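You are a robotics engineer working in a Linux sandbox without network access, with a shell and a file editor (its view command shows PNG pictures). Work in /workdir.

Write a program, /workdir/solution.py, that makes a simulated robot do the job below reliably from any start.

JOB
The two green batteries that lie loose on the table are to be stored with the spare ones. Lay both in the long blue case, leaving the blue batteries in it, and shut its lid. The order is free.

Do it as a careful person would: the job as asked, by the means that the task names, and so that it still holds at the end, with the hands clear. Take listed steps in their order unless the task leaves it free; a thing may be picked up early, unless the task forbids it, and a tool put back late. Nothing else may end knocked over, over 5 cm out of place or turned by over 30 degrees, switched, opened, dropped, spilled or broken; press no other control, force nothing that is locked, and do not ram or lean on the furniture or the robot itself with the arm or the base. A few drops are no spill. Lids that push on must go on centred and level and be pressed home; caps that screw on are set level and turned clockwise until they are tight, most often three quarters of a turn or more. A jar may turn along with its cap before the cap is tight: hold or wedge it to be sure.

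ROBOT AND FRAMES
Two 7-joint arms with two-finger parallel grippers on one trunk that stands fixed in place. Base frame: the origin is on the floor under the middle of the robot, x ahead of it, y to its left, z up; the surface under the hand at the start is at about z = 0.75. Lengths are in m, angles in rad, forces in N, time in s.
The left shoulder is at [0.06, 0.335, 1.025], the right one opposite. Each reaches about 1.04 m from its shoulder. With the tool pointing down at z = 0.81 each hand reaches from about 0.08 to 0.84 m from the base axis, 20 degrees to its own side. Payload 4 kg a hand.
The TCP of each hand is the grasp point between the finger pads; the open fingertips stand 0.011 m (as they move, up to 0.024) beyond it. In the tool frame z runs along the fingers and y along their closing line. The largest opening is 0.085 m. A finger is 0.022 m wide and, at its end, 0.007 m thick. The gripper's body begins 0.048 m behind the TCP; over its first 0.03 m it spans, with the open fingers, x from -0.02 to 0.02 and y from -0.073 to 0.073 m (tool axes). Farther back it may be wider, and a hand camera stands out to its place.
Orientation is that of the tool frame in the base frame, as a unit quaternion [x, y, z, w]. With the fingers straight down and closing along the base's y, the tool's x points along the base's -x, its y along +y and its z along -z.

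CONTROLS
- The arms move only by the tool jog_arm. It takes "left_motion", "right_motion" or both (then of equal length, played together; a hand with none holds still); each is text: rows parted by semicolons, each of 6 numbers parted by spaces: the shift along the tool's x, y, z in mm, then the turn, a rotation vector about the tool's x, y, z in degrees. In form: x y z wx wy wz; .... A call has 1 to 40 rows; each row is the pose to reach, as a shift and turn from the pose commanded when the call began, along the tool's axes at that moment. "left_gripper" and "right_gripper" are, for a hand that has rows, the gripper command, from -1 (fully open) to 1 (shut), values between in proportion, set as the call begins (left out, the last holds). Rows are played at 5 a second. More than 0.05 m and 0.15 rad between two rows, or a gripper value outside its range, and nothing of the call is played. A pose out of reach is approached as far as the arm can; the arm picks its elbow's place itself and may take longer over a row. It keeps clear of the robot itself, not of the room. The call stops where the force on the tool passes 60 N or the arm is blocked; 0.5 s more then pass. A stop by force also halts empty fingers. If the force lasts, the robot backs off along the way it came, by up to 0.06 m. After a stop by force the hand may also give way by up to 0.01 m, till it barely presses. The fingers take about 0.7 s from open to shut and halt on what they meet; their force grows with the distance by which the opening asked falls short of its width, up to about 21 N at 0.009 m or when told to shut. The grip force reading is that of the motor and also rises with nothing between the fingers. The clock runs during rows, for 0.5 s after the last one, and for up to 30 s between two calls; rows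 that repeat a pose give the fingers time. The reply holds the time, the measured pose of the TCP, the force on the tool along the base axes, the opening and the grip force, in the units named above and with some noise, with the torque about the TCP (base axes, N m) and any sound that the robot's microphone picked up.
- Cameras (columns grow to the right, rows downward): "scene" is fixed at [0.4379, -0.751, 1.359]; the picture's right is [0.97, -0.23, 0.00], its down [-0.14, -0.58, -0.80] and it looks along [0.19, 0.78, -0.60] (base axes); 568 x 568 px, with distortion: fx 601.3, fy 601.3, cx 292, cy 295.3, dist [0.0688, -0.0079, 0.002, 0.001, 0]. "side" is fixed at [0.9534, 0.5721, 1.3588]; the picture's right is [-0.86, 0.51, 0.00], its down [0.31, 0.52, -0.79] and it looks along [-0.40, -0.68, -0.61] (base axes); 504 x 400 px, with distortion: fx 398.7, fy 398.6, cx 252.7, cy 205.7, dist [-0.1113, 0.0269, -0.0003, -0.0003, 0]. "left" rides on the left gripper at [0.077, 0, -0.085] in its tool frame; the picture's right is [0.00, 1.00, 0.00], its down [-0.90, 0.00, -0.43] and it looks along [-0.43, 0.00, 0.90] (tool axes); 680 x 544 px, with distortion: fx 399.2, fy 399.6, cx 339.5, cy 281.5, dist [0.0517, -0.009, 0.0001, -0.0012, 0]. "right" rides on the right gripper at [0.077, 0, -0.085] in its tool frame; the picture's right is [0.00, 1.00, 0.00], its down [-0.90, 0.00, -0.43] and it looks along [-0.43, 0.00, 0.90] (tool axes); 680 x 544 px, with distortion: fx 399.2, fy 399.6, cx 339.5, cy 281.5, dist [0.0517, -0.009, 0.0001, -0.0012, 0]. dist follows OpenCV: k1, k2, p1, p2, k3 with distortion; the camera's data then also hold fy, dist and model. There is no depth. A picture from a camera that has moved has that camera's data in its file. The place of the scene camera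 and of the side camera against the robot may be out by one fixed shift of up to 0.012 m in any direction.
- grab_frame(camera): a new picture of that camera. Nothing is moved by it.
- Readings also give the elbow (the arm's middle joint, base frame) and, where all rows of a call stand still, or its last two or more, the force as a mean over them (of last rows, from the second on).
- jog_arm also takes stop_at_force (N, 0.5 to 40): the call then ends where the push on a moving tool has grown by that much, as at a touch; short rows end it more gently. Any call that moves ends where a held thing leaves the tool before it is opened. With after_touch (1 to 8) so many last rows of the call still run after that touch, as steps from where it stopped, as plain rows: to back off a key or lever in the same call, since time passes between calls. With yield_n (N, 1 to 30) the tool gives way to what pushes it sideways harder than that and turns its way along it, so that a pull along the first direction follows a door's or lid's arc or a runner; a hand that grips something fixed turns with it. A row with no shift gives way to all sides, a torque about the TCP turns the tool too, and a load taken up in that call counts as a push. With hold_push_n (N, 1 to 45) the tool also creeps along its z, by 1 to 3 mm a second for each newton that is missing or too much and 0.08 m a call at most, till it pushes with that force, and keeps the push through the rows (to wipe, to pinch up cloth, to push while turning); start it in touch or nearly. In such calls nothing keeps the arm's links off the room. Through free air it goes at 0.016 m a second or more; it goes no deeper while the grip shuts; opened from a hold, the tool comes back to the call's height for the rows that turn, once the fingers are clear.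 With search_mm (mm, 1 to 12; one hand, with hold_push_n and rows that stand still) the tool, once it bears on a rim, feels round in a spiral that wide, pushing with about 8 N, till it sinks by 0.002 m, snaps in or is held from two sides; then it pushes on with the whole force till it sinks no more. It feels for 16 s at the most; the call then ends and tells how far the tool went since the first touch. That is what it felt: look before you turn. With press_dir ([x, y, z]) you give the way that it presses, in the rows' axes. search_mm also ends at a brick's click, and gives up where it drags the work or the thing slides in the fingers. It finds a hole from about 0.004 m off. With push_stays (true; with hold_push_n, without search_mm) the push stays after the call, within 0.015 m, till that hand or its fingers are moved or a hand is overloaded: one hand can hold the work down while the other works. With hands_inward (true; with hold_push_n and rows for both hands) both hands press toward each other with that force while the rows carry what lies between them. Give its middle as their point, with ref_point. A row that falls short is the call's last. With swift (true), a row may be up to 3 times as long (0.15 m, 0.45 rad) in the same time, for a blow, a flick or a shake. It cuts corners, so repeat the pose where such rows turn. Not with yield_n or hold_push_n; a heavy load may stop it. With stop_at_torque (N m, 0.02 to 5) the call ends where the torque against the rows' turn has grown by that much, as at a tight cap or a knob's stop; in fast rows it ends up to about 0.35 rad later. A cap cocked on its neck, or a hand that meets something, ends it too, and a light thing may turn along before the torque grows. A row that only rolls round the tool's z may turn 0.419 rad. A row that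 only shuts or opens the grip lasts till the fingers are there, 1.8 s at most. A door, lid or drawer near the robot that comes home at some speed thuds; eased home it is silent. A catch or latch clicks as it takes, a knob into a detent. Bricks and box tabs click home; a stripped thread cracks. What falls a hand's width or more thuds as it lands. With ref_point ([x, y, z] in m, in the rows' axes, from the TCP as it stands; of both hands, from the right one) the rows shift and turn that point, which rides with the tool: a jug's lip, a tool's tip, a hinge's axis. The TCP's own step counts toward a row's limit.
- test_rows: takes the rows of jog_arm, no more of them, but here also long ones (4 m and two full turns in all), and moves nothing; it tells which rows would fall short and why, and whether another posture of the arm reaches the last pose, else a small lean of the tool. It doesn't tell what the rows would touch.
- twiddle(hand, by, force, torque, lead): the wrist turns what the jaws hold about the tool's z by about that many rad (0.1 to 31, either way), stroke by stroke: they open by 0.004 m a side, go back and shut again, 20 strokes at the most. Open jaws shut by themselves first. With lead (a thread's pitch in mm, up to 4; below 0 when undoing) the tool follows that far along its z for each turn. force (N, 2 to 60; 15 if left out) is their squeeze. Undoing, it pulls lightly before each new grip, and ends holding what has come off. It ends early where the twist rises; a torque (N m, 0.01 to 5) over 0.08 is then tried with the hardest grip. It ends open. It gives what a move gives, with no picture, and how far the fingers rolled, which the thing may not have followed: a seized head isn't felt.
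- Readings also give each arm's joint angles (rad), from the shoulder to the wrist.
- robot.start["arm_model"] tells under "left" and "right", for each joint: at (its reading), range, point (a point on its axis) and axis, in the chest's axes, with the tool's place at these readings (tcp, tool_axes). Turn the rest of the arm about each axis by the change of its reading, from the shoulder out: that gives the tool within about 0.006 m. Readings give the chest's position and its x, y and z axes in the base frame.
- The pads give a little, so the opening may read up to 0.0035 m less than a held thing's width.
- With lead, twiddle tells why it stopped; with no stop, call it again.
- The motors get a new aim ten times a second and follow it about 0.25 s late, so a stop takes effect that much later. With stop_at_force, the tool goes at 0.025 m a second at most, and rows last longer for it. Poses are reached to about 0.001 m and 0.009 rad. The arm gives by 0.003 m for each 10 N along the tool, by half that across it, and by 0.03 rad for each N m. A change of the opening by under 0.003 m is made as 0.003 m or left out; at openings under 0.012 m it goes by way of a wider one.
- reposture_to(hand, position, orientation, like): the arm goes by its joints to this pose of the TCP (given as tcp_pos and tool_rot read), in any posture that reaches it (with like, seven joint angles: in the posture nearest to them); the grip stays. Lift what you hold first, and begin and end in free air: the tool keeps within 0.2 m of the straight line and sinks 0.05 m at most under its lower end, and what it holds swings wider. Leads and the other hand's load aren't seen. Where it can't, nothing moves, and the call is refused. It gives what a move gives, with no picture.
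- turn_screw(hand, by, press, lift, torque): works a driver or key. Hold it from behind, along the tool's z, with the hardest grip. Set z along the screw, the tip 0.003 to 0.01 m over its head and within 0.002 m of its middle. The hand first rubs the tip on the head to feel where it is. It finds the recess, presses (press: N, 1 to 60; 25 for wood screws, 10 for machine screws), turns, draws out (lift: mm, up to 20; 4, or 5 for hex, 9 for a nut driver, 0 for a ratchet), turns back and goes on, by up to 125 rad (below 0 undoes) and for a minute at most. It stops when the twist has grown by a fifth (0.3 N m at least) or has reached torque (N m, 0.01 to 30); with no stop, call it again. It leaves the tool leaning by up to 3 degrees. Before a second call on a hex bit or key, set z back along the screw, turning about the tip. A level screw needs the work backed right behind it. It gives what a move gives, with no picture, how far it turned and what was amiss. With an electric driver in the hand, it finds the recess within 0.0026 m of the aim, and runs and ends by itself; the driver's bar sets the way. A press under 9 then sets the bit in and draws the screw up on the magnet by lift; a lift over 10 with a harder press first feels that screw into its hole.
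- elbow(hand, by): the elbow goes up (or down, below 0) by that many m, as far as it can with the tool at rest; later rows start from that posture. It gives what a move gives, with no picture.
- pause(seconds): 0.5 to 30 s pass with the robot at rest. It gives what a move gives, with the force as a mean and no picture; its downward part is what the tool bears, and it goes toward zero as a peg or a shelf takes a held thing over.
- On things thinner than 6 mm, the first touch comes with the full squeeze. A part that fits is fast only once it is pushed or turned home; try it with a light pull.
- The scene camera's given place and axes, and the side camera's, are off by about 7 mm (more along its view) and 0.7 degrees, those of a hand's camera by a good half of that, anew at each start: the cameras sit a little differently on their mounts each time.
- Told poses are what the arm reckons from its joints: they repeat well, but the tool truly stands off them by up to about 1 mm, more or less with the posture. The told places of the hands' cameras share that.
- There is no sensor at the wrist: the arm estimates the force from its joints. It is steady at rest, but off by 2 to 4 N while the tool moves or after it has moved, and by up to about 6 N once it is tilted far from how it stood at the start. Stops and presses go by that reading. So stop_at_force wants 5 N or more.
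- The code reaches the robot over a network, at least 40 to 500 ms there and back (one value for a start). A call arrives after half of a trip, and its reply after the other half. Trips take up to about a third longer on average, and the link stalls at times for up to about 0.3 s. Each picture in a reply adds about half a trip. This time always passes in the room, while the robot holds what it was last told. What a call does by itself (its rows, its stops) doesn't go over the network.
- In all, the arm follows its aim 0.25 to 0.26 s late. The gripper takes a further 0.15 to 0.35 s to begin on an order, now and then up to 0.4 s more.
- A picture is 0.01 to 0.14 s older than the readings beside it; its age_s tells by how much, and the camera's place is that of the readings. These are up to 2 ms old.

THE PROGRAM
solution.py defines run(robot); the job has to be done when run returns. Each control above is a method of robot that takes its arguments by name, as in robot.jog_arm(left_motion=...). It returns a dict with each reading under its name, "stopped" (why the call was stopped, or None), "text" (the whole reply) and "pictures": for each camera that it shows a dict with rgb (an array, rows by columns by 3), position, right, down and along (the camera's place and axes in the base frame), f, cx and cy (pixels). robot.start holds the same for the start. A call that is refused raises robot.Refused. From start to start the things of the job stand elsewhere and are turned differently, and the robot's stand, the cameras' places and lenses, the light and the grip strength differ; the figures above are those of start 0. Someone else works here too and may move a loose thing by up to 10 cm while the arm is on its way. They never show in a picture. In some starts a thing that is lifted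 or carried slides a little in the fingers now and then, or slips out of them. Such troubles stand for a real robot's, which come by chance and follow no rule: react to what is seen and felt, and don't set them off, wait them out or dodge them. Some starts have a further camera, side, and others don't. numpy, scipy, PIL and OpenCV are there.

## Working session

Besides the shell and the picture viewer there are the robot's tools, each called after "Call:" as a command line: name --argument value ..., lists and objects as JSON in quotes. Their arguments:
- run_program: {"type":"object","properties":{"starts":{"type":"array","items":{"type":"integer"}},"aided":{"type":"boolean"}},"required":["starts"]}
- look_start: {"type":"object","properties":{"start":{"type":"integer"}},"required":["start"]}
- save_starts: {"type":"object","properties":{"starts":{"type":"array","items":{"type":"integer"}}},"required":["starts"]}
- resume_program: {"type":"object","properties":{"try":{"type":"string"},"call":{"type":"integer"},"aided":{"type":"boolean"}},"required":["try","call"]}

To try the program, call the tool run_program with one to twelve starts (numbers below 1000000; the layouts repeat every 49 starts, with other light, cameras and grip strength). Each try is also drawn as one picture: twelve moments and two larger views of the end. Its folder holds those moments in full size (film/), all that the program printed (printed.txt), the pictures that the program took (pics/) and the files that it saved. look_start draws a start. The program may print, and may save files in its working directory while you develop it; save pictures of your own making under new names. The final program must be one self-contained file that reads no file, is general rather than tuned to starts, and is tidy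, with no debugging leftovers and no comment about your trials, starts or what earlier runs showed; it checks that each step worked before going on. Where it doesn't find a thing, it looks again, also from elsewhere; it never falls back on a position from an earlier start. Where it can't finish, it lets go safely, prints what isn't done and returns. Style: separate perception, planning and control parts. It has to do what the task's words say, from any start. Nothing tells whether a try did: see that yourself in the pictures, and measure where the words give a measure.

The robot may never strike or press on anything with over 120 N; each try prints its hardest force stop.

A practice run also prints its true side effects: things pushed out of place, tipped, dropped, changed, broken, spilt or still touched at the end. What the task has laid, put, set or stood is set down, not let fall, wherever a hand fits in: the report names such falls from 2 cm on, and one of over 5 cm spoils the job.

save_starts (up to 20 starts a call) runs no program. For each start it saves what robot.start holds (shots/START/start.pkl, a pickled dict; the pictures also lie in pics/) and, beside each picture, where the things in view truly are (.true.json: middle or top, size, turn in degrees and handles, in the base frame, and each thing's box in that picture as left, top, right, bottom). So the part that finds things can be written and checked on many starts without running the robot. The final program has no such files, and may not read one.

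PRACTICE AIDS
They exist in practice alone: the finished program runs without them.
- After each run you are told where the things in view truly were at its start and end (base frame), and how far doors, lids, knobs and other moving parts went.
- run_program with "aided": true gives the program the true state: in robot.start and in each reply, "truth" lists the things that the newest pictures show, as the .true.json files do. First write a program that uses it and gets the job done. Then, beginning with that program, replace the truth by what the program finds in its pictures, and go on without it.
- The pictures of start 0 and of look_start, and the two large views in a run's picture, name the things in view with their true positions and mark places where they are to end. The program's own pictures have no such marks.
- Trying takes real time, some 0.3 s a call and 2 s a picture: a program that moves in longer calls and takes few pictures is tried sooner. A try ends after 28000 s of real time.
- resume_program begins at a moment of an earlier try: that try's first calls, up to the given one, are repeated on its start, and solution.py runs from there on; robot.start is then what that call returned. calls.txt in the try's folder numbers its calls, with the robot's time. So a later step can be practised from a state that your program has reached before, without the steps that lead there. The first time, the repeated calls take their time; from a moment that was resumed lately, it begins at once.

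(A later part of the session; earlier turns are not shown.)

```bash
cd /workdir && cat dev/p2_perception.py
```

```text
# ======================================================================================
# Perception
# ======================================================================================

def ramp(value, low, high):
    return np.clip((value - low) / (high - low), 0, 1)


def climb(score, start, steps, halvings):
    """Maximise a score by a pattern search whose steps are halved that many times."""
    best = np.array(start, float)
    best_score = score(best)
    moves = np.vstack([np.diag(steps), -np.diag(steps)])
    for _ in range(halvings + 1):
        for _ in range(40):
            origin = best
            for move in moves:
                trial = score(best + move)
                if trial > best_score:
                    best, best_score = best + move, trial
            if best is origin:
                break
            trial = score(2 * best - origin)
            if trial > best_score:
                best, best_score = 2 * best - origin, trial
        moves = moves / 2
    return best, best_score


class View:
    """An undistorted picture with its camera, and each pixel's share in each colour class."""

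    def __init__(self, picture, mount_error=None):
        self.camera = Pose(np.array(picture["position"]),
                           np.column_stack([picture["right"], picture["down"], picture["along"]]))
        if mount_error is not None:
            self.camera = self.camera @ mount_error
        self.lens = np.array([[picture["f"], 0, picture["cx"]],
                              [0, picture.get("fy", picture["f"]), picture["cy"]], [0, 0, 1]])
        distortion = np.array(picture.get("dist", np.zeros(5)), float)
        self.rgb = cv2.undistort(np.ascontiguousarray(picture["rgb"]), self.lens, distortion).astype(np.float32)
        self.shape = self.rgb.shape[:2]
        self._classify()

    def _classify(self):
        """Colours are taken relative to the table's wood, which removes the light's cast."""
        smooth = cv2.GaussianBlur(self.rgb, (0, 0), 0.8)
        logs = np.log(smooth + 4)
        red, blue = logs[..., 0] - logs[..., 1], logs[..., 2] - logs[..., 1]
        woody = (red - blue > 0.22) & (smooth.sum(axis=2) > 60)
        if woody.any():
            red, blue = red - np.median(red[woody]), blue - np.median(blue[woody])
        tint = -(red + 0.3 * blue)
        lit = ramp(smooth.max(axis=2), 10, 22)
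        cool, tinted = ramp(blue, 0.10, 0.22), ramp(tint, 0.06, 0.15)
        self.green = lit * ramp(tint - np.maximum(blue, 0), 0.08, 0.20)
        self.blue = lit * ramp(blue + 0.5 * red, 0.36, 0.46) * ramp(blue, 0.5, 0.6)
        self.wood = lit * (1 - cool) * (1 - tinted)
        self.cyan = lit * cool * tinted * (1 - self.green) * (1 - self.blue)
        self.pale = lit * cool * (1 - tinted) * (1 - self.blue)

    def project(self, points):
        rays = self.camera.local(points) @ self.lens.T
        return rays[..., :2] / np.maximum(rays[..., 2:], 0.01)

    def onto_level(self, pixels, z):
        """Where the rays through these pixels meet the level z."""
        pixels = np.asarray(pixels, float)
        rays = np.column_stack([pixels, np.ones(len(pixels))]) @ np.linalg.inv(self.lens).T @ self.camera.axes.T
        return self.camera.position + rays * (z - self.camera.position[2]) / np.minimum(rays[:, 2:], -0.02)

    def sample(self, image, points):
        return map_coordinates(image, np.moveaxis(self.project(points), -1, 0)[::-1], order=1)

    def silhouette(self, solids):
        """The pixels that these convex solids cover, as a window of the picture and a mask in it."""
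        outlines = [self.project(solid) for solid in solids]
        corners = np.vstack(outlines)
        low = np.clip(corners.min(axis=0), 0, np.subtract(self.shape[::-1], 1)).astype(int)
        high = np.clip(corners.max(axis=0) + 2, low + 1, self.shape[::-1]).astype(int)
        mask = np.zeros((high - low)[::-1], np.uint8)
        for outline in outlines:
            hull = cv2.convexHull(np.round((outline - low) * 16).astype(np.int32))
            cv2.fillConvexPoly(mask, hull, 1, shift=4)
        return (slice(low[1], high[1]), slice(low[0], high[0])), mask

    def disregard(self, solids):
        """Grey things, such as the fingers, take on the colours of the table and the floor: leave them out."""
        window, mask = self.silhouette(solids)
        for image in (self.wood, self.cyan, self.pale):
            image[window] *= 1 - mask

    def total(self, image, solids):
        window, mask = self.silhouette(solids)
        return cv2.mean(image[window], mask)[0] * cv2.countNonZero(mask)

    def area(self, solid):
        return max(cv2.contourArea(cv2.convexHull(self.project(solid).astype(np.float32))), 1.0)

    def blobs(self, image, z, smallest, largest):
        """Each patch of a class whose area at level z is in this range, as points at that level."""
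        count, labels, stats, centres = cv2.connectedComponentsWithStats((image > 0.5).astype(np.uint8))
        for label in range(1, count):
            middle, right, below = self.onto_level(centres[label] + [(0, 0), (1, 0), (0, 1)], z)
            area = stats[label, cv2.CC_STAT_AREA] * abs(np.cross(right - middle, below - middle)[2])
            if stats[label, cv2.CC_STAT_AREA] >= 8 and smallest < area < largest and in_workspace(middle):
                yield self.onto_level(np.argwhere(labels == label)[:, ::-1], z)


def in_workspace(point):
    return 0.25 < point[0] < 1.15 and abs(point[1]) < 0.65


def find_mount_error(picture):
    """How a hand's camera sits off its told place, from the outline of the open fingertips."""
    view = View(picture)
    near, far, inner, outer, tip = 0.0089, -0.0106, 0.0426, 0.0509, 0.01145
    edges = np.array([[(near, outer, tip - 0.0055), (near, outer, tip - 0.0007)],
                      [(near, outer - 0.0007, tip), (near, inner + 0.0009, tip)],
                      [(near - 0.003, inner, tip), (far + 0.004, inner, tip)],
                      [(far, inner, tip - 0.004), (far, inner, tip - 0.020)]])
    edges = np.vstack([edges, edges[:, ::-1] * (1, -1, 1)])
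    vividness = 2 * view.rgb.max(axis=2) - view.rgb.min(axis=2)

    def error_pose(values):
        return Pose(values[:3], turn(Z, values[3]))

    def contrast(values, image, reach):
        view.camera = Pose(CAMERA_POSITION, CAMERA_AXES) @ error_pose(values)
        start, end = view.project(edges[:, 0]), view.project(edges[:, 1])
        along = (end - start) / np.linalg.norm(end - start, axis=1, keepdims=True)
        across = reach * along[:, ::-1] * (-1, 1)
        pixels = np.linspace(start, end, 12)
        outside, inside = (map_coordinates(image, (pixels + side * across).T[::-1], order=1) for side in (1, -1))
        return np.tanh(np.maximum(outside - inside, 0) / 60).mean()

    found = np.zeros(4)
    for reach in (10, 4, 1.5):
        image = cv2.GaussianBlur(vividness, (0, 0), reach / 2)
        steps = reach * np.array([0.0003, 0.0003, 0.0005, 0.002 if reach < 10 else 0])
        found, quality = climb(lambda values: contrast(values, image, reach), found, steps, 3)
    return error_pose(found), quality


def case_evidence(view):
    return view.cyan + 0.3 * view.blue - view.wood - 0.15 * view.pale


def case_match(view, case, expected=False):
    """How well the case's silhouette agrees with the cyan in a picture, from 0 to 1.

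    A good part of it has to show, unless the case is expected just there."""
    window, mask = view.silhouette(case.solids())
    inside = np.zeros(view.shape, bool)
    inside[window] = mask > 0
    _, labels = cv2.connectedComponents((view.cyan > 0.5).astype(np.uint8))
    touched = np.isin(labels, labels[inside & (labels > 0)])
    agreed = view.cyan[inside].sum()
    disputed = view.wood[inside].sum() + view.cyan[touched & ~inside].sum()
    enough = max(agreed, min(0.35 * view.area(case.solids()[0]), 0.05 * inside.size))
    return (enough if expected else agreed) / (enough + disputed)


def fit_case(views, guess, step=0.004, halvings=4, free_lid=False):
    """The case near the guess that explains these pictures best, and its score."""
    middle = guess.frame.position
    evidence = [(view, case_evidence(view), np.sum((view.camera.position - middle) ** 2) / view.lens[0, 0] ** 2)
                for view in views]

    def score(values):
        solids = replace(guess, **dict(zip(("x", "y", "yaw", "lid"), values))).solids()
        return sum(weight * view.total(image, solids) for view, image, weight in evidence)

    count = 4 if free_lid else 3
    start, steps = (guess.x, guess.y, guess.yaw, guess.lid), (step, step, 12 * step, 20 * step)
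    values, best = climb(score, start[:count], steps[:count], halvings)
    return replace(guess, **dict(zip(("x", "y", "yaw", "lid"), values))), best


def find_case(views, lid=LID_UPRIGHT):
    """Search the pictures for the case; None if nothing there has its shape."""
    seeds = []
    for view in views:
        for patch in view.blobs(view.cyan, TABLE_Z + 0.03, 0.004, 0.07):
            middle = patch.mean(axis=0)
            if all(np.linalg.norm(middle - seed) > 0.07 for seed in seeds):
                seeds.append(middle)
    rough = [fit_case(views, Case(x, y, yaw, lid), 0.016, 1)
             for (x, y, _), yaw in product(seeds, np.arange(12) * 30 * DEG)]
    rough.sort(key=lambda fit: -fit[1])
    fine = sorted((fit_case(views, case, 0.004, 2) for case, _ in rough[:8]), key=lambda fit: -fit[1])
    for case, _ in fine:
        if max(case_match(view, fit_case([view], case, 0.004, 1)[0]) for view in views) > 0.88:
            return case
    return None


def track_case(view, before, free_lid):
    """The case in a close picture, at or near the place where it stood before; None if it isn't there."""
    lids = [before.lid, *np.array([5, 40, 70, 80, 88]) * DEG] if free_lid else [before.lid]
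    case, _ = max((fit_case([view], replace(before, lid=lid), 0.002, 3, free_lid) for lid in lids),
                  key=lambda fit: fit[1])
    unmoved = case.frame.gap(before.frame)[0] < 0.004
    if case_match(view, case, unmoved) > (0.75 if unmoved else 0.88):
        return case
    return find_case([view], before.lid)


class CaseWatch:
    """Tells from a fixed camera whether the case has left its place, even while an arm hides a part of it."""

    def __init__(self, view, case):
        self.case, _ = fit_case([view], case)
        self.usual = self._stray(view, case.lid)

    def _stray(self, view, lid):
        """How much of the case's colour shows beside its place, as a share of the tray's area."""
        around = Box.spanning((-0.2, -0.14, 0), (0.2, 0.14, 0.1)).carried_by(self.case.frame).surface_points()
        solids = replace(self.case, lid=lid).solids()
        return (view.total(view.cyan, [around]) - view.total(view.cyan, solids)) / view.area(solids[0])

    def sees_a_move(self, view, lid):
        return self._stray(view, lid) > self.usual + 0.15


def find_spares(view, case):
    """Boxes, in the case's frame, round the blue batteries that lie in the tray."""
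    corner = np.array([CASE_WALL - CASE_HALF_LENGTH, CASE_WALL - CASE_HALF_WIDTH])
    spots = corner + 0.001 * np.moveaxis(np.indices(np.round(-2000 * corner).astype(int)), 0, -1)
    cells = case.frame.place(np.dstack([spots, np.full(spots.shape[:2], CASE_WALL + BATTERY_RADIUS)]))
    blue, pale = (np.uint8(view.sample(image, cells) > 0.5) for image in (view.blue, view.pale))
    blue = cv2.morphologyEx(blue, cv2.MORPH_OPEN, np.ones((2, 2)))
    joined = cv2.morphologyEx(blue | pale & cv2.dilate(blue, np.ones((39, 39))), cv2.MORPH_CLOSE, np.ones((5, 5)))
    count, labels = cv2.connectedComponents(joined)
    patches = [spots[labels == label] for label in range(1, count) if blue[labels == label].sum() > 120]
    return [Box.spanning(np.r_[patch.min(axis=0) - 0.002, CASE_WALL],
                         np.r_[patch.max(axis=0) + 0.002, CASE_WALL + 2 * BATTERY_RADIUS]) for patch in patches]


class BatteryEvidence:
    """What a picture tells of green batteries near a point, with their lettering and gloss filled in."""

    def __init__(self, view, point):
        pixels = 0.003 * view.lens[0, 0] / np.linalg.norm(point - view.camera.position)
        disc = cv2.getStructuringElement(cv2.MORPH_ELLIPSE, (2 * int(np.clip(pixels, 1, 15)) + 1,) * 2)
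        self.view = view
        self.green = cv2.morphologyEx(view.green, cv2.MORPH_CLOSE, disc)
        self.body = self.green - (1 - self.green) * (view.wood + 0.5 * (view.cyan + view.pale + view.blue))
        self.cap = 0.5 * (view.pale - view.wood - 0.3 * view.cyan) - self.green

    def _over_side(self, image, battery, start, end):
        """The sum of an image over a stretch of the battery's side, without the end that faces the camera."""
        facing = end if battery.axis @ (self.view.camera.position - battery.centre) > 0 else start
        return (self.view.total(image, [battery.stretch(start, end)])
                - self.view.total(image, [battery.stretch(facing, facing)]))

    def score(self, battery):
        return (self._over_side(self.body, battery, 0, GREEN_LENGTH)
                + self._over_side(self.cap, battery, GREEN_LENGTH, BATTERY_LENGTH - 0.001))

    def match(self, battery):
        """How far the picture shows a green cylinder with a white cap there, from 0 to 1."""
        view = self.view
        body = battery.stretch(0.004, GREEN_LENGTH - 0.004, radius=0.0055)
        cap = battery.stretch(GREEN_LENGTH + 0.006, BATTERY_LENGTH - 0.004, radius=0.005)
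        halo = battery.stretch(-0.012, BATTERY_LENGTH + 0.012, radius=0.018)
        filled = view.total(self.green, [body]) / view.area(body)
        whole = view.total(self.green, [battery.stretch(-0.002, GREEN_LENGTH + 0.002, radius=0.009)])
        alone = whole / max(view.total(self.green, [halo]), 1.0)
        capped = view.total(view.pale + view.cyan, [cap]) / view.area(cap)
        return min(filled, 1.0) * ramp(alone, 0.3, 0.65) * (0.3 + 0.7 * ramp(capped, 0.1, 0.5))


def covering(patch):
    """The two lying batteries, one each way round, whose green part lies along a patch."""
    middle = patch.mean(axis=0)
    along = heading(bearing(np.linalg.svd(patch - middle, full_matrices=False)[2][0]))
    return [Battery.about_green(middle, way * along) for way in (1, -1)]


def fit_one(evidence, patch):
    def lying(values):
        return Battery.about_green(np.r_[values[:2], patch[0, 2]], heading(values[2]))

    fits = [climb(lambda values: evidence.score(lying(values)), (*patch.mean(axis=0)[:2], bearing(guess.axis)),
                  (0.003, 0.003, 0.2), 4) for guess in covering(patch)]
    return lying(max(fits, key=lambda fit: fit[1])[0])


def fit_two(evidence, patch):
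    """Two batteries that touch, by the best of many cuts through their common patch."""
    cuts = [np.array_split(patch[np.argsort(patch @ heading(angle))], 2) for angle in np.arange(18) * 10 * DEG]
    pairs = [[max(covering(half), key=evidence.score) for half in halves] for halves in cuts]
    return max(pairs, key=lambda pair: sum(map(evidence.score, pair)))


def find_batteries(view, case):
    """The green batteries that lie in view, on the table or in the case, each with its match."""
    joined = cv2.morphologyEx(view.green, cv2.MORPH_CLOSE, np.ones((3, 3)))
    found = []
    for patch in view.blobs(joined, TABLE_Z + BATTERY_RADIUS, 0.00012, 0.0018):
        if case is not None and case.covers(patch.mean(axis=0)):
            patch = view.onto_level(view.project(patch), TABLE_Z + CASE_WALL + BATTERY_RADIUS)
        evidence = BatteryEvidence(view, patch.mean(axis=0))
        batteries = [fit_one(evidence, patch)]
        if len(patch) > 1.4 * view.area(batteries[0].stretch(0, GREEN_LENGTH)):
            batteries = fit_two(evidence, patch)
        found += [(battery, evidence.match(battery)) for battery in batteries]
    return distinct([pair for pair in found if pair[1] > 0.5], 0.008)


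def as_it_rests(view, battery, case, spares):
    """A battery seen over the case: on the tray's floor, or else higher up, on the rim or on the spares."""
    def crosses_rim(candidate):
        core = np.abs(case.frame.local(candidate.stretch(0.006, BATTERY_LENGTH - 0.006, radius=0.0)))
        return np.any(core[:, :2] > (CASE_HALF_LENGTH - CASE_WALL, CASE_HALF_WIDTH - CASE_WALL))

    cap = battery.stretch(GREEN_LENGTH + 0.004, BATTERY_LENGTH - 0.004, radius=0.003)
    if crosses_rim(battery) and view.sample(view.pale, cap).mean() < 0.3:
        # The cap doesn't show through the lid, so it is at the end where there is room for it.
        battery = Battery(battery.centre - (BATTERY_LENGTH - GREEN_LENGTH) * battery.axis, -battery.axis)
    if crosses_rim(battery) or any(box.distance(case.frame.local(battery.centre)) < -0.005 for box in spares):
        level = TABLE_Z + CASE_HEIGHT + BATTERY_RADIUS
        return Battery(view.onto_level(view.project([battery.centre]), level)[0], battery.axis)
    return battery


def lies_in_the_open(view, battery):
    """Whether the table or the case, rather than some other thing, shows all round a battery."""
    around = battery.centre + 0.035 * np.roll(RING, -1, axis=1)
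    return view.sample(view.wood + view.cyan, around).mean() > 0.4


def find_held(view, tool, expected):
    """The battery between the fingers, in the tool frame, as it may have slid from where it is expected."""
    evidence = BatteryEvidence(view, tool.place(expected.centre))
    area = view.area(expected.carried_by(tool).stretch(0, GREEN_LENGTH))

    def slid(values):
        return Battery(expected.centre + values[0] * X + values[1] * Z, turn(Y, values[2]) @ expected.axis)

    def score(values):
        return evidence.score(slid(values).carried_by(tool)) / area - 0.03 * np.sum(np.abs(values) / steps)

    steps = (0.004, 0.004, 0.15)
    return slid(climb(score, np.zeros(3), steps, 4)[0])


def distinct(matches, spacing):
    """Of batteries nearer to each other than the spacing, keep the best match."""
    kept = []
    for battery, match in sorted(matches, key=lambda pair: -pair[1]):
        if all(np.linalg.norm(battery.centre - other.centre) > spacing for other, _ in kept):
            kept.append((battery, match))
    return kept


class TableMap:
    """Where pictures have shown the bare table, on a grid."""
    CORNER, CELL, SHAPE = np.array([0.1, -0.8]), 0.005, (240, 320)

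    def __init__(self):
        spots = self.CORNER + self.CELL * np.moveaxis(np.indices(self.SHAPE), 0, -1)
        self.cells = np.dstack([spots, np.full(self.SHAPE, TABLE_Z)])
        self.bare = np.zeros(self.SHAPE, np.uint8)
        self.distances = np.zeros(self.SHAPE)

    def add(self, view):
        self.bare |= view.sample(view.wood, self.cells) > 0.5
        speckless = cv2.morphologyEx(self.bare, cv2.MORPH_CLOSE, np.ones((3, 3)))
        self.distances = self.CELL * cv2.distanceTransform(speckless, cv2.DIST_L2, 3)

    def room(self, points):
        """How far the bare table reaches all round each point."""
        return map_coordinates(self.distances, ((points[:, :2] - self.CORNER) / self.CELL).T, order=0)
```

```bash
cd /workdir && cat dev/p3_planning.py
```

```text
# ======================================================================================
# Planning
# ======================================================================================

EASY_REACH, FULL_REACH = 0.66, 0.729    # from the shoulder to the wrist
HOVER_Z = TABLE_Z + 0.15                # a hand at this height passes over the open lid
TRANSIT_Z = TABLE_Z + 0.20
RIM_LIFT = 0.028                        # takes the fingertips and a battery above the tray's rim
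CARRY_LIFT, CARRY_GAP = 0.032, 0.007
AMPLE_GAP, LEAST_GAP = 0.012, 0.0015
FLOOR_GAP = 0.0012
LONGEST_DROP = 0.017
PUSH_RADIUS = 0.061                     # how far from the hinge the lid is pushed
LID_WIDE = 93 * DEG
RELAY_COST = 3.0                        # of setting a battery down on the way and taking it anew
EASY_LAYING_COST = 2.6


class Arm:
    """The kinematics of one arm, from the model that the robot gives."""

    def __init__(self, start, name):
        model = start["arm_model"][name]
        chest = Pose(np.array(start["chest position"]), np.array(start["chest axes"]).T)
        self.name = name
        self.rest = np.array(model["at"])
        self.low, self.high = np.array(model["range"]).T
        self.pivots = chest.place(model["point"])
        self.axes = [unit(chest.axes @ axis) for axis in model["axis"]]
        self.tool = chest @ Pose(np.array(model["tcp"]), Rotation.from_matrix(model["tool_axes"]).as_matrix().T)
        self.shoulder = self.pivots[0] + self.axes[0] * ((self.pivots[1] - self.pivots[0]) @ self.axes[0])
        self.wrist = self.tool.local(self.pivots[5])[2]

    def forward(self, joints):
        """The tool's pose, and each joint's pivot and axis."""
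        link, pivots, axes = Pose(np.zeros(3)), [], []
        for pivot, axis, angle in zip(self.pivots, self.axes, joints - self.rest):
            pivots.append(link.place(pivot))
            axes.append(link.axes @ axis)
            turned = link.axes @ turn(axis, angle)
            link = Pose(pivots[-1] - turned @ pivot, turned)
        return link @ self.tool, np.array(pivots), np.array(axes)

    def solve(self, pose, seed):
        """Joints near the seed that reach the pose with the upper arm rolled as in the seed, or None."""
        joints = np.array(seed, float)
        for _ in range(40):
            tool, pivots, axes = self.forward(joints)
            miss = np.r_[pose.position - tool.position, 0.3 * rotation_vector(pose.axes @ tool.axes.T)]
            if np.linalg.norm(miss) < 0.0005:
                return (joints + np.pi) % (2 * np.pi) - np.pi
            rates = np.column_stack([np.cross(axes, tool.position - pivots), 0.3 * axes, 0.02 * np.eye(7)[2]])
            wanted = np.r_[miss, 0.02 * (seed[2] - joints[2])]
            step = np.linalg.solve(rates @ rates.T + 1e-4 * np.eye(7), rates @ wanted)
            joints += step * min(1.0, 0.4 / np.abs(step).max())
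            joints[3] = max(joints[3], 0.1)
        return None

    def margin(self, joints, path):
        """How near the joints come to their limits along a path; below 0 if they can't follow it."""
        least = np.inf
        for pose in path:
            reached = self.solve(pose, joints)
            if reached is None or np.abs(reached - joints).max() > np.pi:
                return -1.0
            joints = reached
            least = min(least, np.minimum(joints - self.low, self.high - joints).min())
        return least

    def posture(self, path):
        """Joints with the elbow high for the first pose, from which the arm can follow the path, or None."""
        for upper_arm, last in product((0.0, -0.4, 0.4, -0.8, 0.8), (-1.6, 1.6)):
            joints = self.solve(path[0], (bearing(path[0].position - self.shoulder), 0.8, upper_arm, 1.2, 0, 1, last))
            if joints is not None and self.margin(joints, path) > 0.2:
                return joints
        return None

    def reach(self, axes, positions):
        return np.linalg.norm(positions + self.wrist * axes[:, 2] - self.shoulder, axis=-1)

    def strain(self, axes, positions):
        """The cost of stretching the arm to these positions of the tool."""
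        reach = self.reach(axes, positions)
        return np.where(reach < FULL_REACH, 1.5 * ramp(reach, EASY_REACH, FULL_REACH) ** 2, np.inf)

    def raised(self, pose, z):
        """The pose lifted to this height, and drawn in towards the shoulder as far as reach demands."""
        pose = pose.at_height(max(z, pose.position[2]))
        outward = pose.place(self.wrist * Z) - self.shoulder
        excess = np.linalg.norm(outward[:2]) - np.sqrt((FULL_REACH - 0.005) ** 2 - outward[2] ** 2)
        return pose.shifted(-max(excess, 0.0) * heading(bearing(outward)))


@dataclass
class World:
    """What is known of the table. What lies in the case is kept in the case's frame."""
    table: TableMap
    case: Case = None
    spares: list = field(default_factory=list)
    stored: list = field(default_factory=list)
    loose: list = field(default_factory=list)

    def in_tray(self, battery):
        return self.case.covers(battery.centre) and battery.centre[2] < TABLE_Z + CASE_HEIGHT

    def obstacles(self, leave_out=None):
        contents = self.spares + [battery.box() for battery in self.stored]
        return (self.case.walls() + [box.carried_by(self.case.frame) for box in contents]
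                + [battery.box() for battery in self.loose if battery is not leave_out] + self.case.lid_boxes())

    def clutter(self, points):
        """The share of these points that hang over something other than the bare table or the case."""
        return np.mean((self.table.room(points) == 0) & ~self.case.covers(points, 0.03))


@dataclass
class Aim:
    """One orientation and opening of the tool, with the positions to try it at and their costs."""
    axes: np.ndarray
    opening: float
    positions: np.ndarray
    costs: np.ndarray


@dataclass
class Move:
    """A way down for one arm, from a hover through a pose just above the goal to the goal."""
    arm: Arm
    path: list
    opening: float
    posture: np.ndarray
    cost: float

    def carried_by(self, change, tolerance):
        """The move following a small change of its target's pose; None if the change calls for a new plan."""
        path = [change @ pose for pose in self.path]
        distance, angle = path[-1].gap(self.path[-1])
        in_reach = all(self.arm.reach(pose.axes, pose.position) < FULL_REACH + 0.003 for pose in path)
        return replace(self, path=path) if in_reach and distance + 0.03 * angle < tolerance else None


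def tool_axes(yaw, pitch=0.0, roll=0.0):
    """Fingers down and the camera's side towards the yaw; pitch raises that side, roll leans sideways."""
    return turn(Z, yaw) @ turn(X, roll) @ turn(Y, -pitch) @ np.diag([1.0, -1.0, -1.0])


def yaw_of(axes):
    """The bearing of the camera's side, once the tool is set upright by the shortest way."""
    x, _, z = axes.T
    return bearing(x + z * x[2] / (1 - z[2]))


def lean_cost(axes):
    """Upright is best, and a lowered camera is worse than a raised one."""
    return 3 * (1 + axes[2, 2]) + 3 * min(axes[2, 0], 0.0) ** 2


def crowding(gaps):
    return np.where(gaps < LEAST_GAP, np.inf, 3 * (1 - gaps / AMPLE_GAP) ** 2)


def clearance(boxes, points, shifts):
    """For each shift of the points, their least distance from the boxes, up to an ample gap."""
    gaps = np.full(len(shifts), AMPLE_GAP)
    for box in boxes:
        alive = gaps >= LEAST_GAP
        if not alive.any():
            break
        local, moves, reach = box.pose.local(points), shifts[alive] @ box.pose.axes, box.half + AMPLE_GAP
        near = np.all((local + moves.max(axis=0) > -reach) & (local + moves.min(axis=0) < reach), axis=1)
        if near.any():
            gaps[alive] = np.minimum(gaps[alive], box.distance(points[near] + shifts[alive, None]).min(axis=1))
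    return gaps


def way_down(arm, goal, points, boxes, case):
    """The freest of several paths from a hover to the goal, and its least gap."""
    above = goal.shifted(RIM_LIFT * Z)
    lean = -(HOVER_Z - above.position[2]) * goal.axes[:, 2] * (1, 1, 0)
    along, back = case.frame.axes[:, 0], case.frame.axes[:, 1]
    best, widest = None, -np.inf
    for offset in (lean, lean - 0.03 * back, 0 * lean, lean + 0.03 * back, lean + 0.05 * along, lean - 0.05 * along):
        hover = arm.raised(above.shifted(offset), HOVER_Z)
        gap = clearance(boxes, points, np.linspace(above.position, hover.position, 12)).min()
        if gap > widest + 0.001:
            best, widest = [hover, above, goal], gap
    return best, widest


def best_move(arm, aims, world, boxes, load=np.empty((0, 3)), limit=np.inf):
    """The cheapest aim that is free, in reach and has a way down, as a move; None if none is under the limit."""
    priced = [(aim.costs + arm.strain(aim.axes, aim.positions) + lean_cost(aim.axes), aim) for aim in aims]
    best = None
    for costs, aim in sorted(priced, key=lambda pair: pair[0].min()):
        if costs.min() >= limit:
            break
        positions, costs = aim.positions[costs < limit], costs[costs < limit]
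        gripper = gripper_points(aim.opening) @ aim.axes.T
        gaps = clearance(boxes, gripper, positions)
        gaps[positions[:, 2] + gripper[:, 2].min() < TABLE_Z] = 0.0
        for index in np.argsort(costs + crowding(gaps))[:3]:
            cost = costs[index] + 2 * world.clutter(gripper[::10] + positions[index])
            if cost + crowding(gaps[index]) >= limit:
                continue
            goal = Pose(positions[index], aim.axes)
            path, gap = way_down(arm, goal, np.vstack([gripper, load @ aim.axes.T]), boxes, world.case)
            cost += crowding(min(gap, gaps[index]))
            posture = arm.posture(path) if cost < limit else None
            if posture is not None:
                best, limit = Move(arm, path, aim.opening, posture, float(cost)), float(cost)
    return best


def plan_view(arms, target, height=HOVER_Z, case=None):
    """A move to where a hand's camera looks down on the target, from in front of the lid if a case is given."""
    options = []
    for yaw, pitch, roll in product(np.arange(12) * 30, (-10, 10, 25, 40), (0, -18, 18, -36, 36)):
        axes = tool_axes(yaw * DEG, pitch * DEG, roll * DEG)
        sight, mount = axes @ CAMERA_AXES[:, 2], axes @ CAMERA_POSITION
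        camera = target + sight * (height + mount[2] - target[2]) / sight[2]
        cost = 5 * (1 + sight[2]) + 0.3 * lean_cost(axes)
        if case is not None:
            cost += 4 * ramp(case.lid_frame.local(camera)[2], -0.04, 0.0)
        options += [(cost + arm.strain(axes, camera - mount) + np.linalg.norm(camera - mount - arm.shoulder),
                     arm, Pose(camera - mount, axes)) for arm in arms]
    for cost, arm, pose in sorted(options, key=lambda option: option[0]):
        posture = arm.posture([pose]) if np.isfinite(cost) else None
        if posture is not None:
            return Move(arm, [pose], FULL_OPENING, posture, cost)
    return None


def plan_parking(arm):
    pose = Pose(arm.shoulder + (0.26, np.copysign(0.13, arm.shoulder[1]), 0.03), tool_axes(0.0))
    return Move(arm, [pose], FULL_OPENING, arm.posture([pose]), 0.0)


@dataclass(frozen=True)
class Grip:
    """A battery is taken by its sides or its ends, upright or pitched, and at or short of its middle."""
    pitch: float
    cost: float
    by_ends: bool = False
    overhang: float = 0.0

    @property
    def width(self):
        return BATTERY_LENGTH if self.by_ends else 2 * BATTERY_RADIUS

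    def held(self):
        """The battery in the tool frame, as deep between the pads as the table allows."""
        axes, tip = tool_axes(0, self.pitch), fingertip(self.width)
        level, up = axes[0], axes[2]
        lowest = np.array([-np.copysign(FINGER_HALF_WIDTH, self.pitch), 0, tip])
        line = lowest + (BATTERY_RADIUS - FLOOR_GAP) * up + np.linspace(-0.025, 0.025, 201)[:, None] * level
        on_pad = (np.abs(line[:, 0]) <= FINGER_HALF_WIDTH) & (line[:, 2] <= tip)
        return Battery(line[on_pad].mean(axis=0) + self.overhang * level, Y if self.by_ends else level)


# The ends are preferred: they can slide twice as far as the round sides before they leave the pads.
GRIPS = ([Grip(pitch * DEG, 0.0, by_ends=True) for pitch in (0, -10, 15, 28, 39, 47, 54)]
         + [Grip(pitch * DEG, 0.4) for pitch in (0, -10, 10, 20, 30, 39, 47, 54)]
         + [Grip(pitch * DEG, 1.2, overhang=0.013) for pitch in (0, 15, 30, 45)]
         + [Grip(0.0, 4.0, by_ends=True, overhang=0.007)])


def plan_pick(arm, grip, battery, world):
    """A move to take the battery in this grip; askew fingers turn it into line as they shut."""
    held, aims = grip.held(), []
    for flip, skew in product((0, 180), (0,) if grip.by_ends or grip.overhang else (0, -12, 12, -24, 24)):
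        axes = tool_axes(bearing(battery.axis) + (flip + skew + 90 * grip.by_ends) * DEG, grip.pitch)
        aims.append(Aim(axes, grip.width + 0.02 + 0.0006 * abs(skew), np.array([battery.centre - axes @ held.centre]),
                        np.array([grip.cost + (skew / 16) ** 2])))
    return best_move(arm, aims, world, world.obstacles(battery), held.surface_points())


def plan_laying(arm, grip, held, world, places, limit=np.inf, longest_drop=LONGEST_DROP):
    """A move to lay the held battery at one of the places, each a bearing with centres and their costs."""
    opening, load = grip.width + 0.008, held.surface_points()
    solid = np.vstack([gripper_points(grip.width), gripper_points(opening), load])
    level = 0.0 if grip.by_ends else np.arctan(held.axis[2] / held.axis[0])
    aims = []
    for pitch, roll in product(level + np.arange(-50, 51, 10) * DEG, np.arange(-50, 51, 10) * DEG):
        leaning = tool_axes(0, pitch, roll)
        least_drop = ((held.centre - solid) @ leaning[2]).max() - BATTERY_RADIUS + FLOOR_GAP / 2
        if least_drop > longest_drop or not -21 * DEG < pitch < 58 * DEG:
            continue
        for drop, (yaw, centres, costs), flip in product((least_drop, longest_drop), places, (0, np.pi)):
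            costs = costs + (drop / 0.0055) ** 2
            hopeful = costs + lean_cost(leaning) < limit
            if hopeful.any():
                axes = turn(Z, yaw + flip - bearing(leaning @ held.axis)) @ leaning
                positions = centres[hopeful] + drop * Z - axes @ held.centre
                behind_lid = (axes @ CAMERA_POSITION) @ world.case.frame.axes[:, 1] > 0
                aims.append(Aim(axes, opening, positions, costs[hopeful] + 0.3 * behind_lid))
    return best_move(arm, aims, world, world.obstacles(), load, limit)


def places_in_case(world):
    """The free places on the tray's floor. While another battery is to follow, those that leave it room are best."""
    local = np.array(list(product(np.arange(-0.088, 0.089, 0.004), np.arange(-0.02, 0.021, 0.004),
                                  [CASE_WALL + BATTERY_RADIUS])))
    centres, boxes, places = world.case.frame.place(local), world.obstacles(), []
    stations = np.arange(CASE_WALL - CASE_HALF_LENGTH, CASE_HALF_LENGTH - CASE_WALL, 0.002)
    for box in world.spares:
        stations = stations[np.abs(stations - box.pose.position[0]) > box.half[0]]
    for angle in np.arange(12) * 15 * DEG:
        lying = Battery(np.zeros(3), heading(world.case.yaw + angle)).surface_points()
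        costs = 0.5 * crowding(clearance(boxes, lying, centres))
        if not world.stored:
            half_length, half_width, _ = (lying @ world.case.frame.axes).max(axis=0)
            length_left = 0.002 * np.max([np.sum(side * (stations - local[:, :1]) > half_length, axis=1)
                                          for side in (1, -1)], axis=0)
            width_left = CASE_HALF_WIDTH - CASE_WALL - half_width + np.abs(local[:, 1])
            costs += 4 * np.minimum(ramp(length_left, 0.085, 0.04), ramp(width_left, 0.046, 0.024)) ** 2
        free = np.isfinite(costs)
        if free.any():
            places.append((world.case.yaw + angle, centres[free], costs[free]))
    return places


def places_on_table(world):
    """Bare places, well away from everything, that both arms reach with ease."""
    centres = np.array(list(product(np.arange(0.45, 0.78, 0.03), np.arange(-0.3, 0.31, 0.03),
                                    [TABLE_Z + BATTERY_RADIUS])))
    room = np.min([world.table.room(centres), *[box.distance(centres) for box in world.obstacles()]], axis=0)
    costs = 6 * ramp(room, 0.13, 0.05) + 30 * np.sum((centres[:, :2] - (0.58, 0.0)) ** 2, axis=1)
    chosen = [index for index in np.argsort(costs) if room[index] > 0.05][:30]
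    return [(yaw, centres[chosen], costs[chosen]) for yaw in np.array([-30, 0, 30]) * DEG] if chosen else []


@dataclass
class Transfer:
    """How a battery is taken up, and the cost of laying it in the case beyond which it is better taken anew."""
    grip: Grip
    pick: Move
    laying_limit: float


def plan_transfer(arms, world, battery, laying_limit=np.inf):
    """The best arm and grip for taking this battery up and laying it in the case, or None."""
    places = places_in_case(world)
    picks = {(arm, grip): plan_pick(arm, grip, battery, world) for grip, arm in product(GRIPS, arms)}
    ranked = sorted(picks, key=lambda key: picks[key].cost if picks[key] else np.inf)
    easiest = picks[ranked[0]]
    if easiest is None:
        return None
    best, limit = None, np.inf
    for arm, grip in ranked:
        pick, relayed = picks[arm, grip], easiest.cost + RELAY_COST + grip.cost + lean_cost(tool_axes(0, grip.pitch))
        direct = pick is not None and pick.cost <= relayed
        cost = pick.cost if direct else relayed
        laying = plan_laying(arm, grip, grip.held(), world, places, min(limit - cost, laying_limit))
        if laying is not None:
            best = Transfer(grip, pick, laying.cost + RELAY_COST) if direct else Transfer(ranked[0][1], easiest, 0.0)
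            limit = cost + laying.cost
    return best


def runs_free(arm, poses, points, boxes):
    """Whether the points keep clear of the boxes and the table, all the more the farther from the way's ends."""
    if any(arm.reach(pose.axes, pose.position) > FULL_REACH + 0.003 for pose in poses):
        return False
    cloud = np.array([pose.place(points) for pose in poses])
    cloud = cloud[:, cloud[..., 2].min(axis=0) < TABLE_Z + CASE_HEIGHT + LID_WIDTH + 2 * AMPLE_GAP]
    gaps = np.min([cloud[..., 2] - TABLE_Z] + [box.distance(cloud) for box in boxes], axis=(0, 2))
    travel = np.linalg.norm(cloud - cloud[[0, -1], None], axis=-1).mean(axis=-1)
    return np.all(gaps > np.minimum((0.8 * gaps[[0, -1], None] + 0.1 * travel).min(axis=0), CARRY_GAP))


def plan_low_ways(move, start, load, world):
    """Ways to just above the goal of a move that keep the load so low that it can't fall far, the best first.

    Each leads round the lid by a bare place, at which the tool stands upright and turns either way round."""
    arm, end, boxes = move.arm, move.path[1], world.obstacles()
    points = np.vstack([gripper_points(move.opening), load])
    spots = np.array(list(product(np.arange(0.36, 0.86, 0.04), np.arange(-0.52, 0.53, 0.04),
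                                  [TABLE_Z + CARRY_LIFT + points[:, 2].max()])))
    spots = spots[np.isfinite(arm.strain(tool_axes(0), spots)) & (world.table.room(spots) > 0.03)]
    costs = [np.linalg.norm(spot - start.position) + np.linalg.norm(spot - end.position)
             + world.clutter(np.linspace([start.position, end.position], spot, 10).reshape(-1, 3)) for spot in spots]
    first = yaw_of(start.axes)
    short = (yaw_of(end.axes) - first + np.pi) % (2 * np.pi) - np.pi
    for swing, shares in product((short, short - np.copysign(2 * np.pi, short)), ((0, 0.5, 1), (0.3, 0.7))):
        ways = ([start, *(Pose(spot, tool_axes(first + share * swing)) for share in shares), end]
                for spot in spots[np.argsort(costs)])
        yield from islice((way[1:] for way in ways if runs_free(arm, subdivide(way, 0.03, 0.3), points[::6], boxes)
                           and runs_free(arm, subdivide(way, 0.008), points, boxes)), 1)


def side_to_push(angle):
    return 1 if angle < LID_UPRIGHT else -1


def touching_lid(case, angle, side, axes, station):
    """Where shut fingers touch the lid at this angle, on its outside (1) or inside (-1), this far along it."""
    lid = replace(case, lid=angle).lid_frame
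    lowest = fingertip(0) * Z - FINGER_HALF_WIDTH * np.sign(axes[2, 0].round(3)) * X
    position = lid.place((station, -PUSH_RADIUS, 0)) - axes @ lowest
    points, depths = lid.local(gripper_points(0) @ axes.T + position), []
    for box in (LID_PLATE, LID_TAB):
        offsets = box.pose.local(points)
        over = np.all(np.abs(offsets[:, :2]) < box.half[:2] + 0.002, axis=1)
        depths += list(box.half[2] - side * offsets[over, 2])
    return Pose(position + side * max(depths) * lid.axes[:, 2], axes)


def plan_push(arms, world, angle):
    """A move that brings shut fingers next to the lid, from where they can push it to this angle, or None."""
    case, stations, best = world.case, np.arange(-0.08, 0.081, 0.02), None
    side = side_to_push(angle)
    for arm in arms:
        aims = []
        for yaw, pitch in product(np.arange(12) * 30 * DEG, np.array([0, 12, 24, 34, 43, 52]) * DEG):
            axes = tool_axes(case.yaw + yaw, pitch)
            first, last = (touching_lid(case, lid, side, axes, 0.0).position + np.outer(stations, case.frame.axes[:, 0])
                           for lid in (case.lid, angle))
            costs = arm.strain(axes, last) + (stations / 0.07) ** 2 + 0.15 * (1 + np.sin(yaw))
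            aims.append(Aim(axes, 0.0, first + 0.014 * side * case.lid_frame.axes[:, 2], costs))
        best = best_move(arm, aims, world, world.obstacles(), limit=best.cost if best else np.inf) or best
    return best


def lid_arc(case, start, angle):
    """The poses by which the fingers, from their start next to the lid, push it to this angle."""
    station = case.frame.local(start.place(fingertip(0) * Z))[0]
    return [touching_lid(case, lid, side_to_push(angle), start.axes, station)
            for lid in np.linspace(case.lid, angle, int(abs(case.lid - angle) / (6 * DEG)) + 2)]
```

```bash
cd /workdir && cat dev/p4_control.py
```

```text
# ======================================================================================
# Control
# ======================================================================================

class Fault(Exception):
    """A step did not work as planned."""


@dataclass
class Load:
    """A battery between the fingers, in the tool frame."""
    transfer: Transfer
    battery: Battery
    misses: int = 0


class Hand:
    """One arm with its gripper and camera. It leaves a low place only by the way it came."""

    def __init__(self, robot, name):
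        self.robot, self.name, self.arm = robot, name, Arm(robot.start, name)
        self.mount_error, self.mount_quality = find_mount_error(robot.start["pictures"][name])
        self.parked = self.clicked = False
        self.way_back = []
        self.load = None
        self._read(robot.start)
        self.commanded = self.pose

    def _read(self, reply):
        self.pose = Pose(np.array(reply[f"{self.name}_tcp_pos"]),
                         Rotation.from_quat(reply[f"{self.name}_tool_rot"]).as_matrix())
        self.joints = np.array(reply[f"{self.name}_joint angles"])
        self.width = reply[f"{self.name}_grip_width"]
        self.stopped = reply.get("stopped")
        self.clicked = self.clicked or "click" in str(reply.get("heard"))

    def _settle(self, reply, goal):
        """Take in the reply to a move; whether the move ran to its end."""
        self._read(reply)
        self.parked = False
        complete = not self.stopped and not any("out of reach" in key for key in reply)
        self.commanded = goal if complete else self.pose
        return complete

    def _motion(self, poses):
        rows = [self.commanded.inverse() @ pose for pose in poses]
        return {f"{self.name}_motion": "; ".join(
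            " ".join(f"{value:.2f}" for value in (*row.position * 1000, *rotation_vector(row.axes) / DEG))
            for row in rows)}

    def can_follow(self, path):
        """Whether the arm reaches every pose of a path from its present posture."""
        poses = subdivide([self.commanded, *path], 0.12, 0.6)[1:]
        with suppress(self.robot.Refused):
            return not any("fall short" in key for key in self.robot.test_rows(**self._motion(poses)))
        return False

    def jog(self, path, opening=None, step=0.03, stop_at_force=None):
        """Play a path in rows no longer than the step; False if something stopped it."""
        poses = subdivide([self.commanded, *path], step)[1:]
        options = {} if stop_at_force is None else {"stop_at_force": stop_at_force}
        if opening is not None and self.load is None:
            options[f"{self.name}_gripper"] = float(np.clip(1 - 2 * opening / FULL_OPENING, -1, 1))
        for first in range(0, len(poses), 40):
            batch = poses[first:first + 40]
            if not self._settle(self.robot.jog_arm(**self._motion(batch), **options), batch[-1]):
                return False
        return True

    def follow(self, path, opening=None, step=0.03):
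        """Play a path through free air."""
        if not self.jog(path, opening, step):
            raise Fault(f"the {self.name} hand was stopped on its way")

    def thread(self, path):
        """Play a low path between things, and keep each leg of it as a part of the way back."""
        for pose in path:
            self.way_back.insert(0, self.commanded)
            self.follow([pose], step=0.02)

    def touch_down(self, move):
        """Go slowly from just above a move's goal to the goal, or to a touch; how far short the hand stays."""
        self.way_back = move.path[1::-1]
        self.jog(move.path[1:], step=0.003, stop_at_force=8)
        return self.pose.gap(move.path[-1])[0]

    def back_out(self, keep=0):
        """Go along the way back, short of so many of its last poses."""
        while len(self.way_back) > keep:
            self.follow(self.way_back[:1], step=0.015)
            del self.way_back[0]

    def grip(self, opening):
        self.jog([self.commanded], opening)

    def release(self, opening):
        self.load = None
        self.grip(opening)

    def holds(self, grip):
        return grip.width - 0.005 < self.width < grip.width + 0.008

    def swing(self, pose, posture):
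        """Go by the joints into a posture near the given one; if the robot refuses, lead the tool along that way."""
        try:
            reply = self.robot.reposture_to(hand=self.name, position=pose.position.tolist(), like=posture.tolist(),
                                            orientation=Rotation.from_matrix(pose.axes).as_quat().tolist())
        except self.robot.Refused:
            way = [self.arm.forward(joints)[0] for joints in np.linspace(self.joints, posture, 12)[1:-1]]
            self.follow([self.arm.raised(station, TRANSIT_Z) for station in way] + [pose])
        else:
            if not self._settle(reply, pose):
                raise Fault(f"the {self.name} hand was stopped in its swing")

    def rise(self, z):
        """Go up to this height, or as near to it as the joints allow."""
        self.back_out()
        if self.commanded.position[2] < z - 0.002:
            if not self.jog([self.arm.raised(self.commanded, z)]) and self.stopped:
                raise Fault(f"the {self.name} hand was stopped on its way up")

    def travel(self, move, opening=None):
        """Go over everything on the table to the start of a move."""
        start = move.path[0]
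        self.rise(HOVER_Z)
        if np.abs(move.posture - self.joints).max() > 0.5:
            self.rise(TRANSIT_Z)
            self.swing(self.arm.raised(start, TRANSIT_Z), move.posture)
        self.follow([start], opening)

    def park(self):
        """Wait beside the trunk with open fingers, out of the way of the other arm and the cameras."""
        if not self.parked and self.load is None:
            self.travel(plan_parking(self.arm), FULL_OPENING)
            self.parked = True

    def view(self, picture):
        view = View(picture, self.mount_error)
        view.disregard([self.pose.place(box.surface_points()) for box in finger_boxes(self.width)])
        return view

    def look(self):
        picture = self.robot.grab_frame(camera=self.name)["pictures"][self.name]
        if self.width > FULL_OPENING - 0.001 and self.mount_quality < 0.8:
            error, quality = find_mount_error(picture)
            if quality > self.mount_quality:
                self.mount_error, self.mount_quality = error, quality
        return self.view(picture)
```

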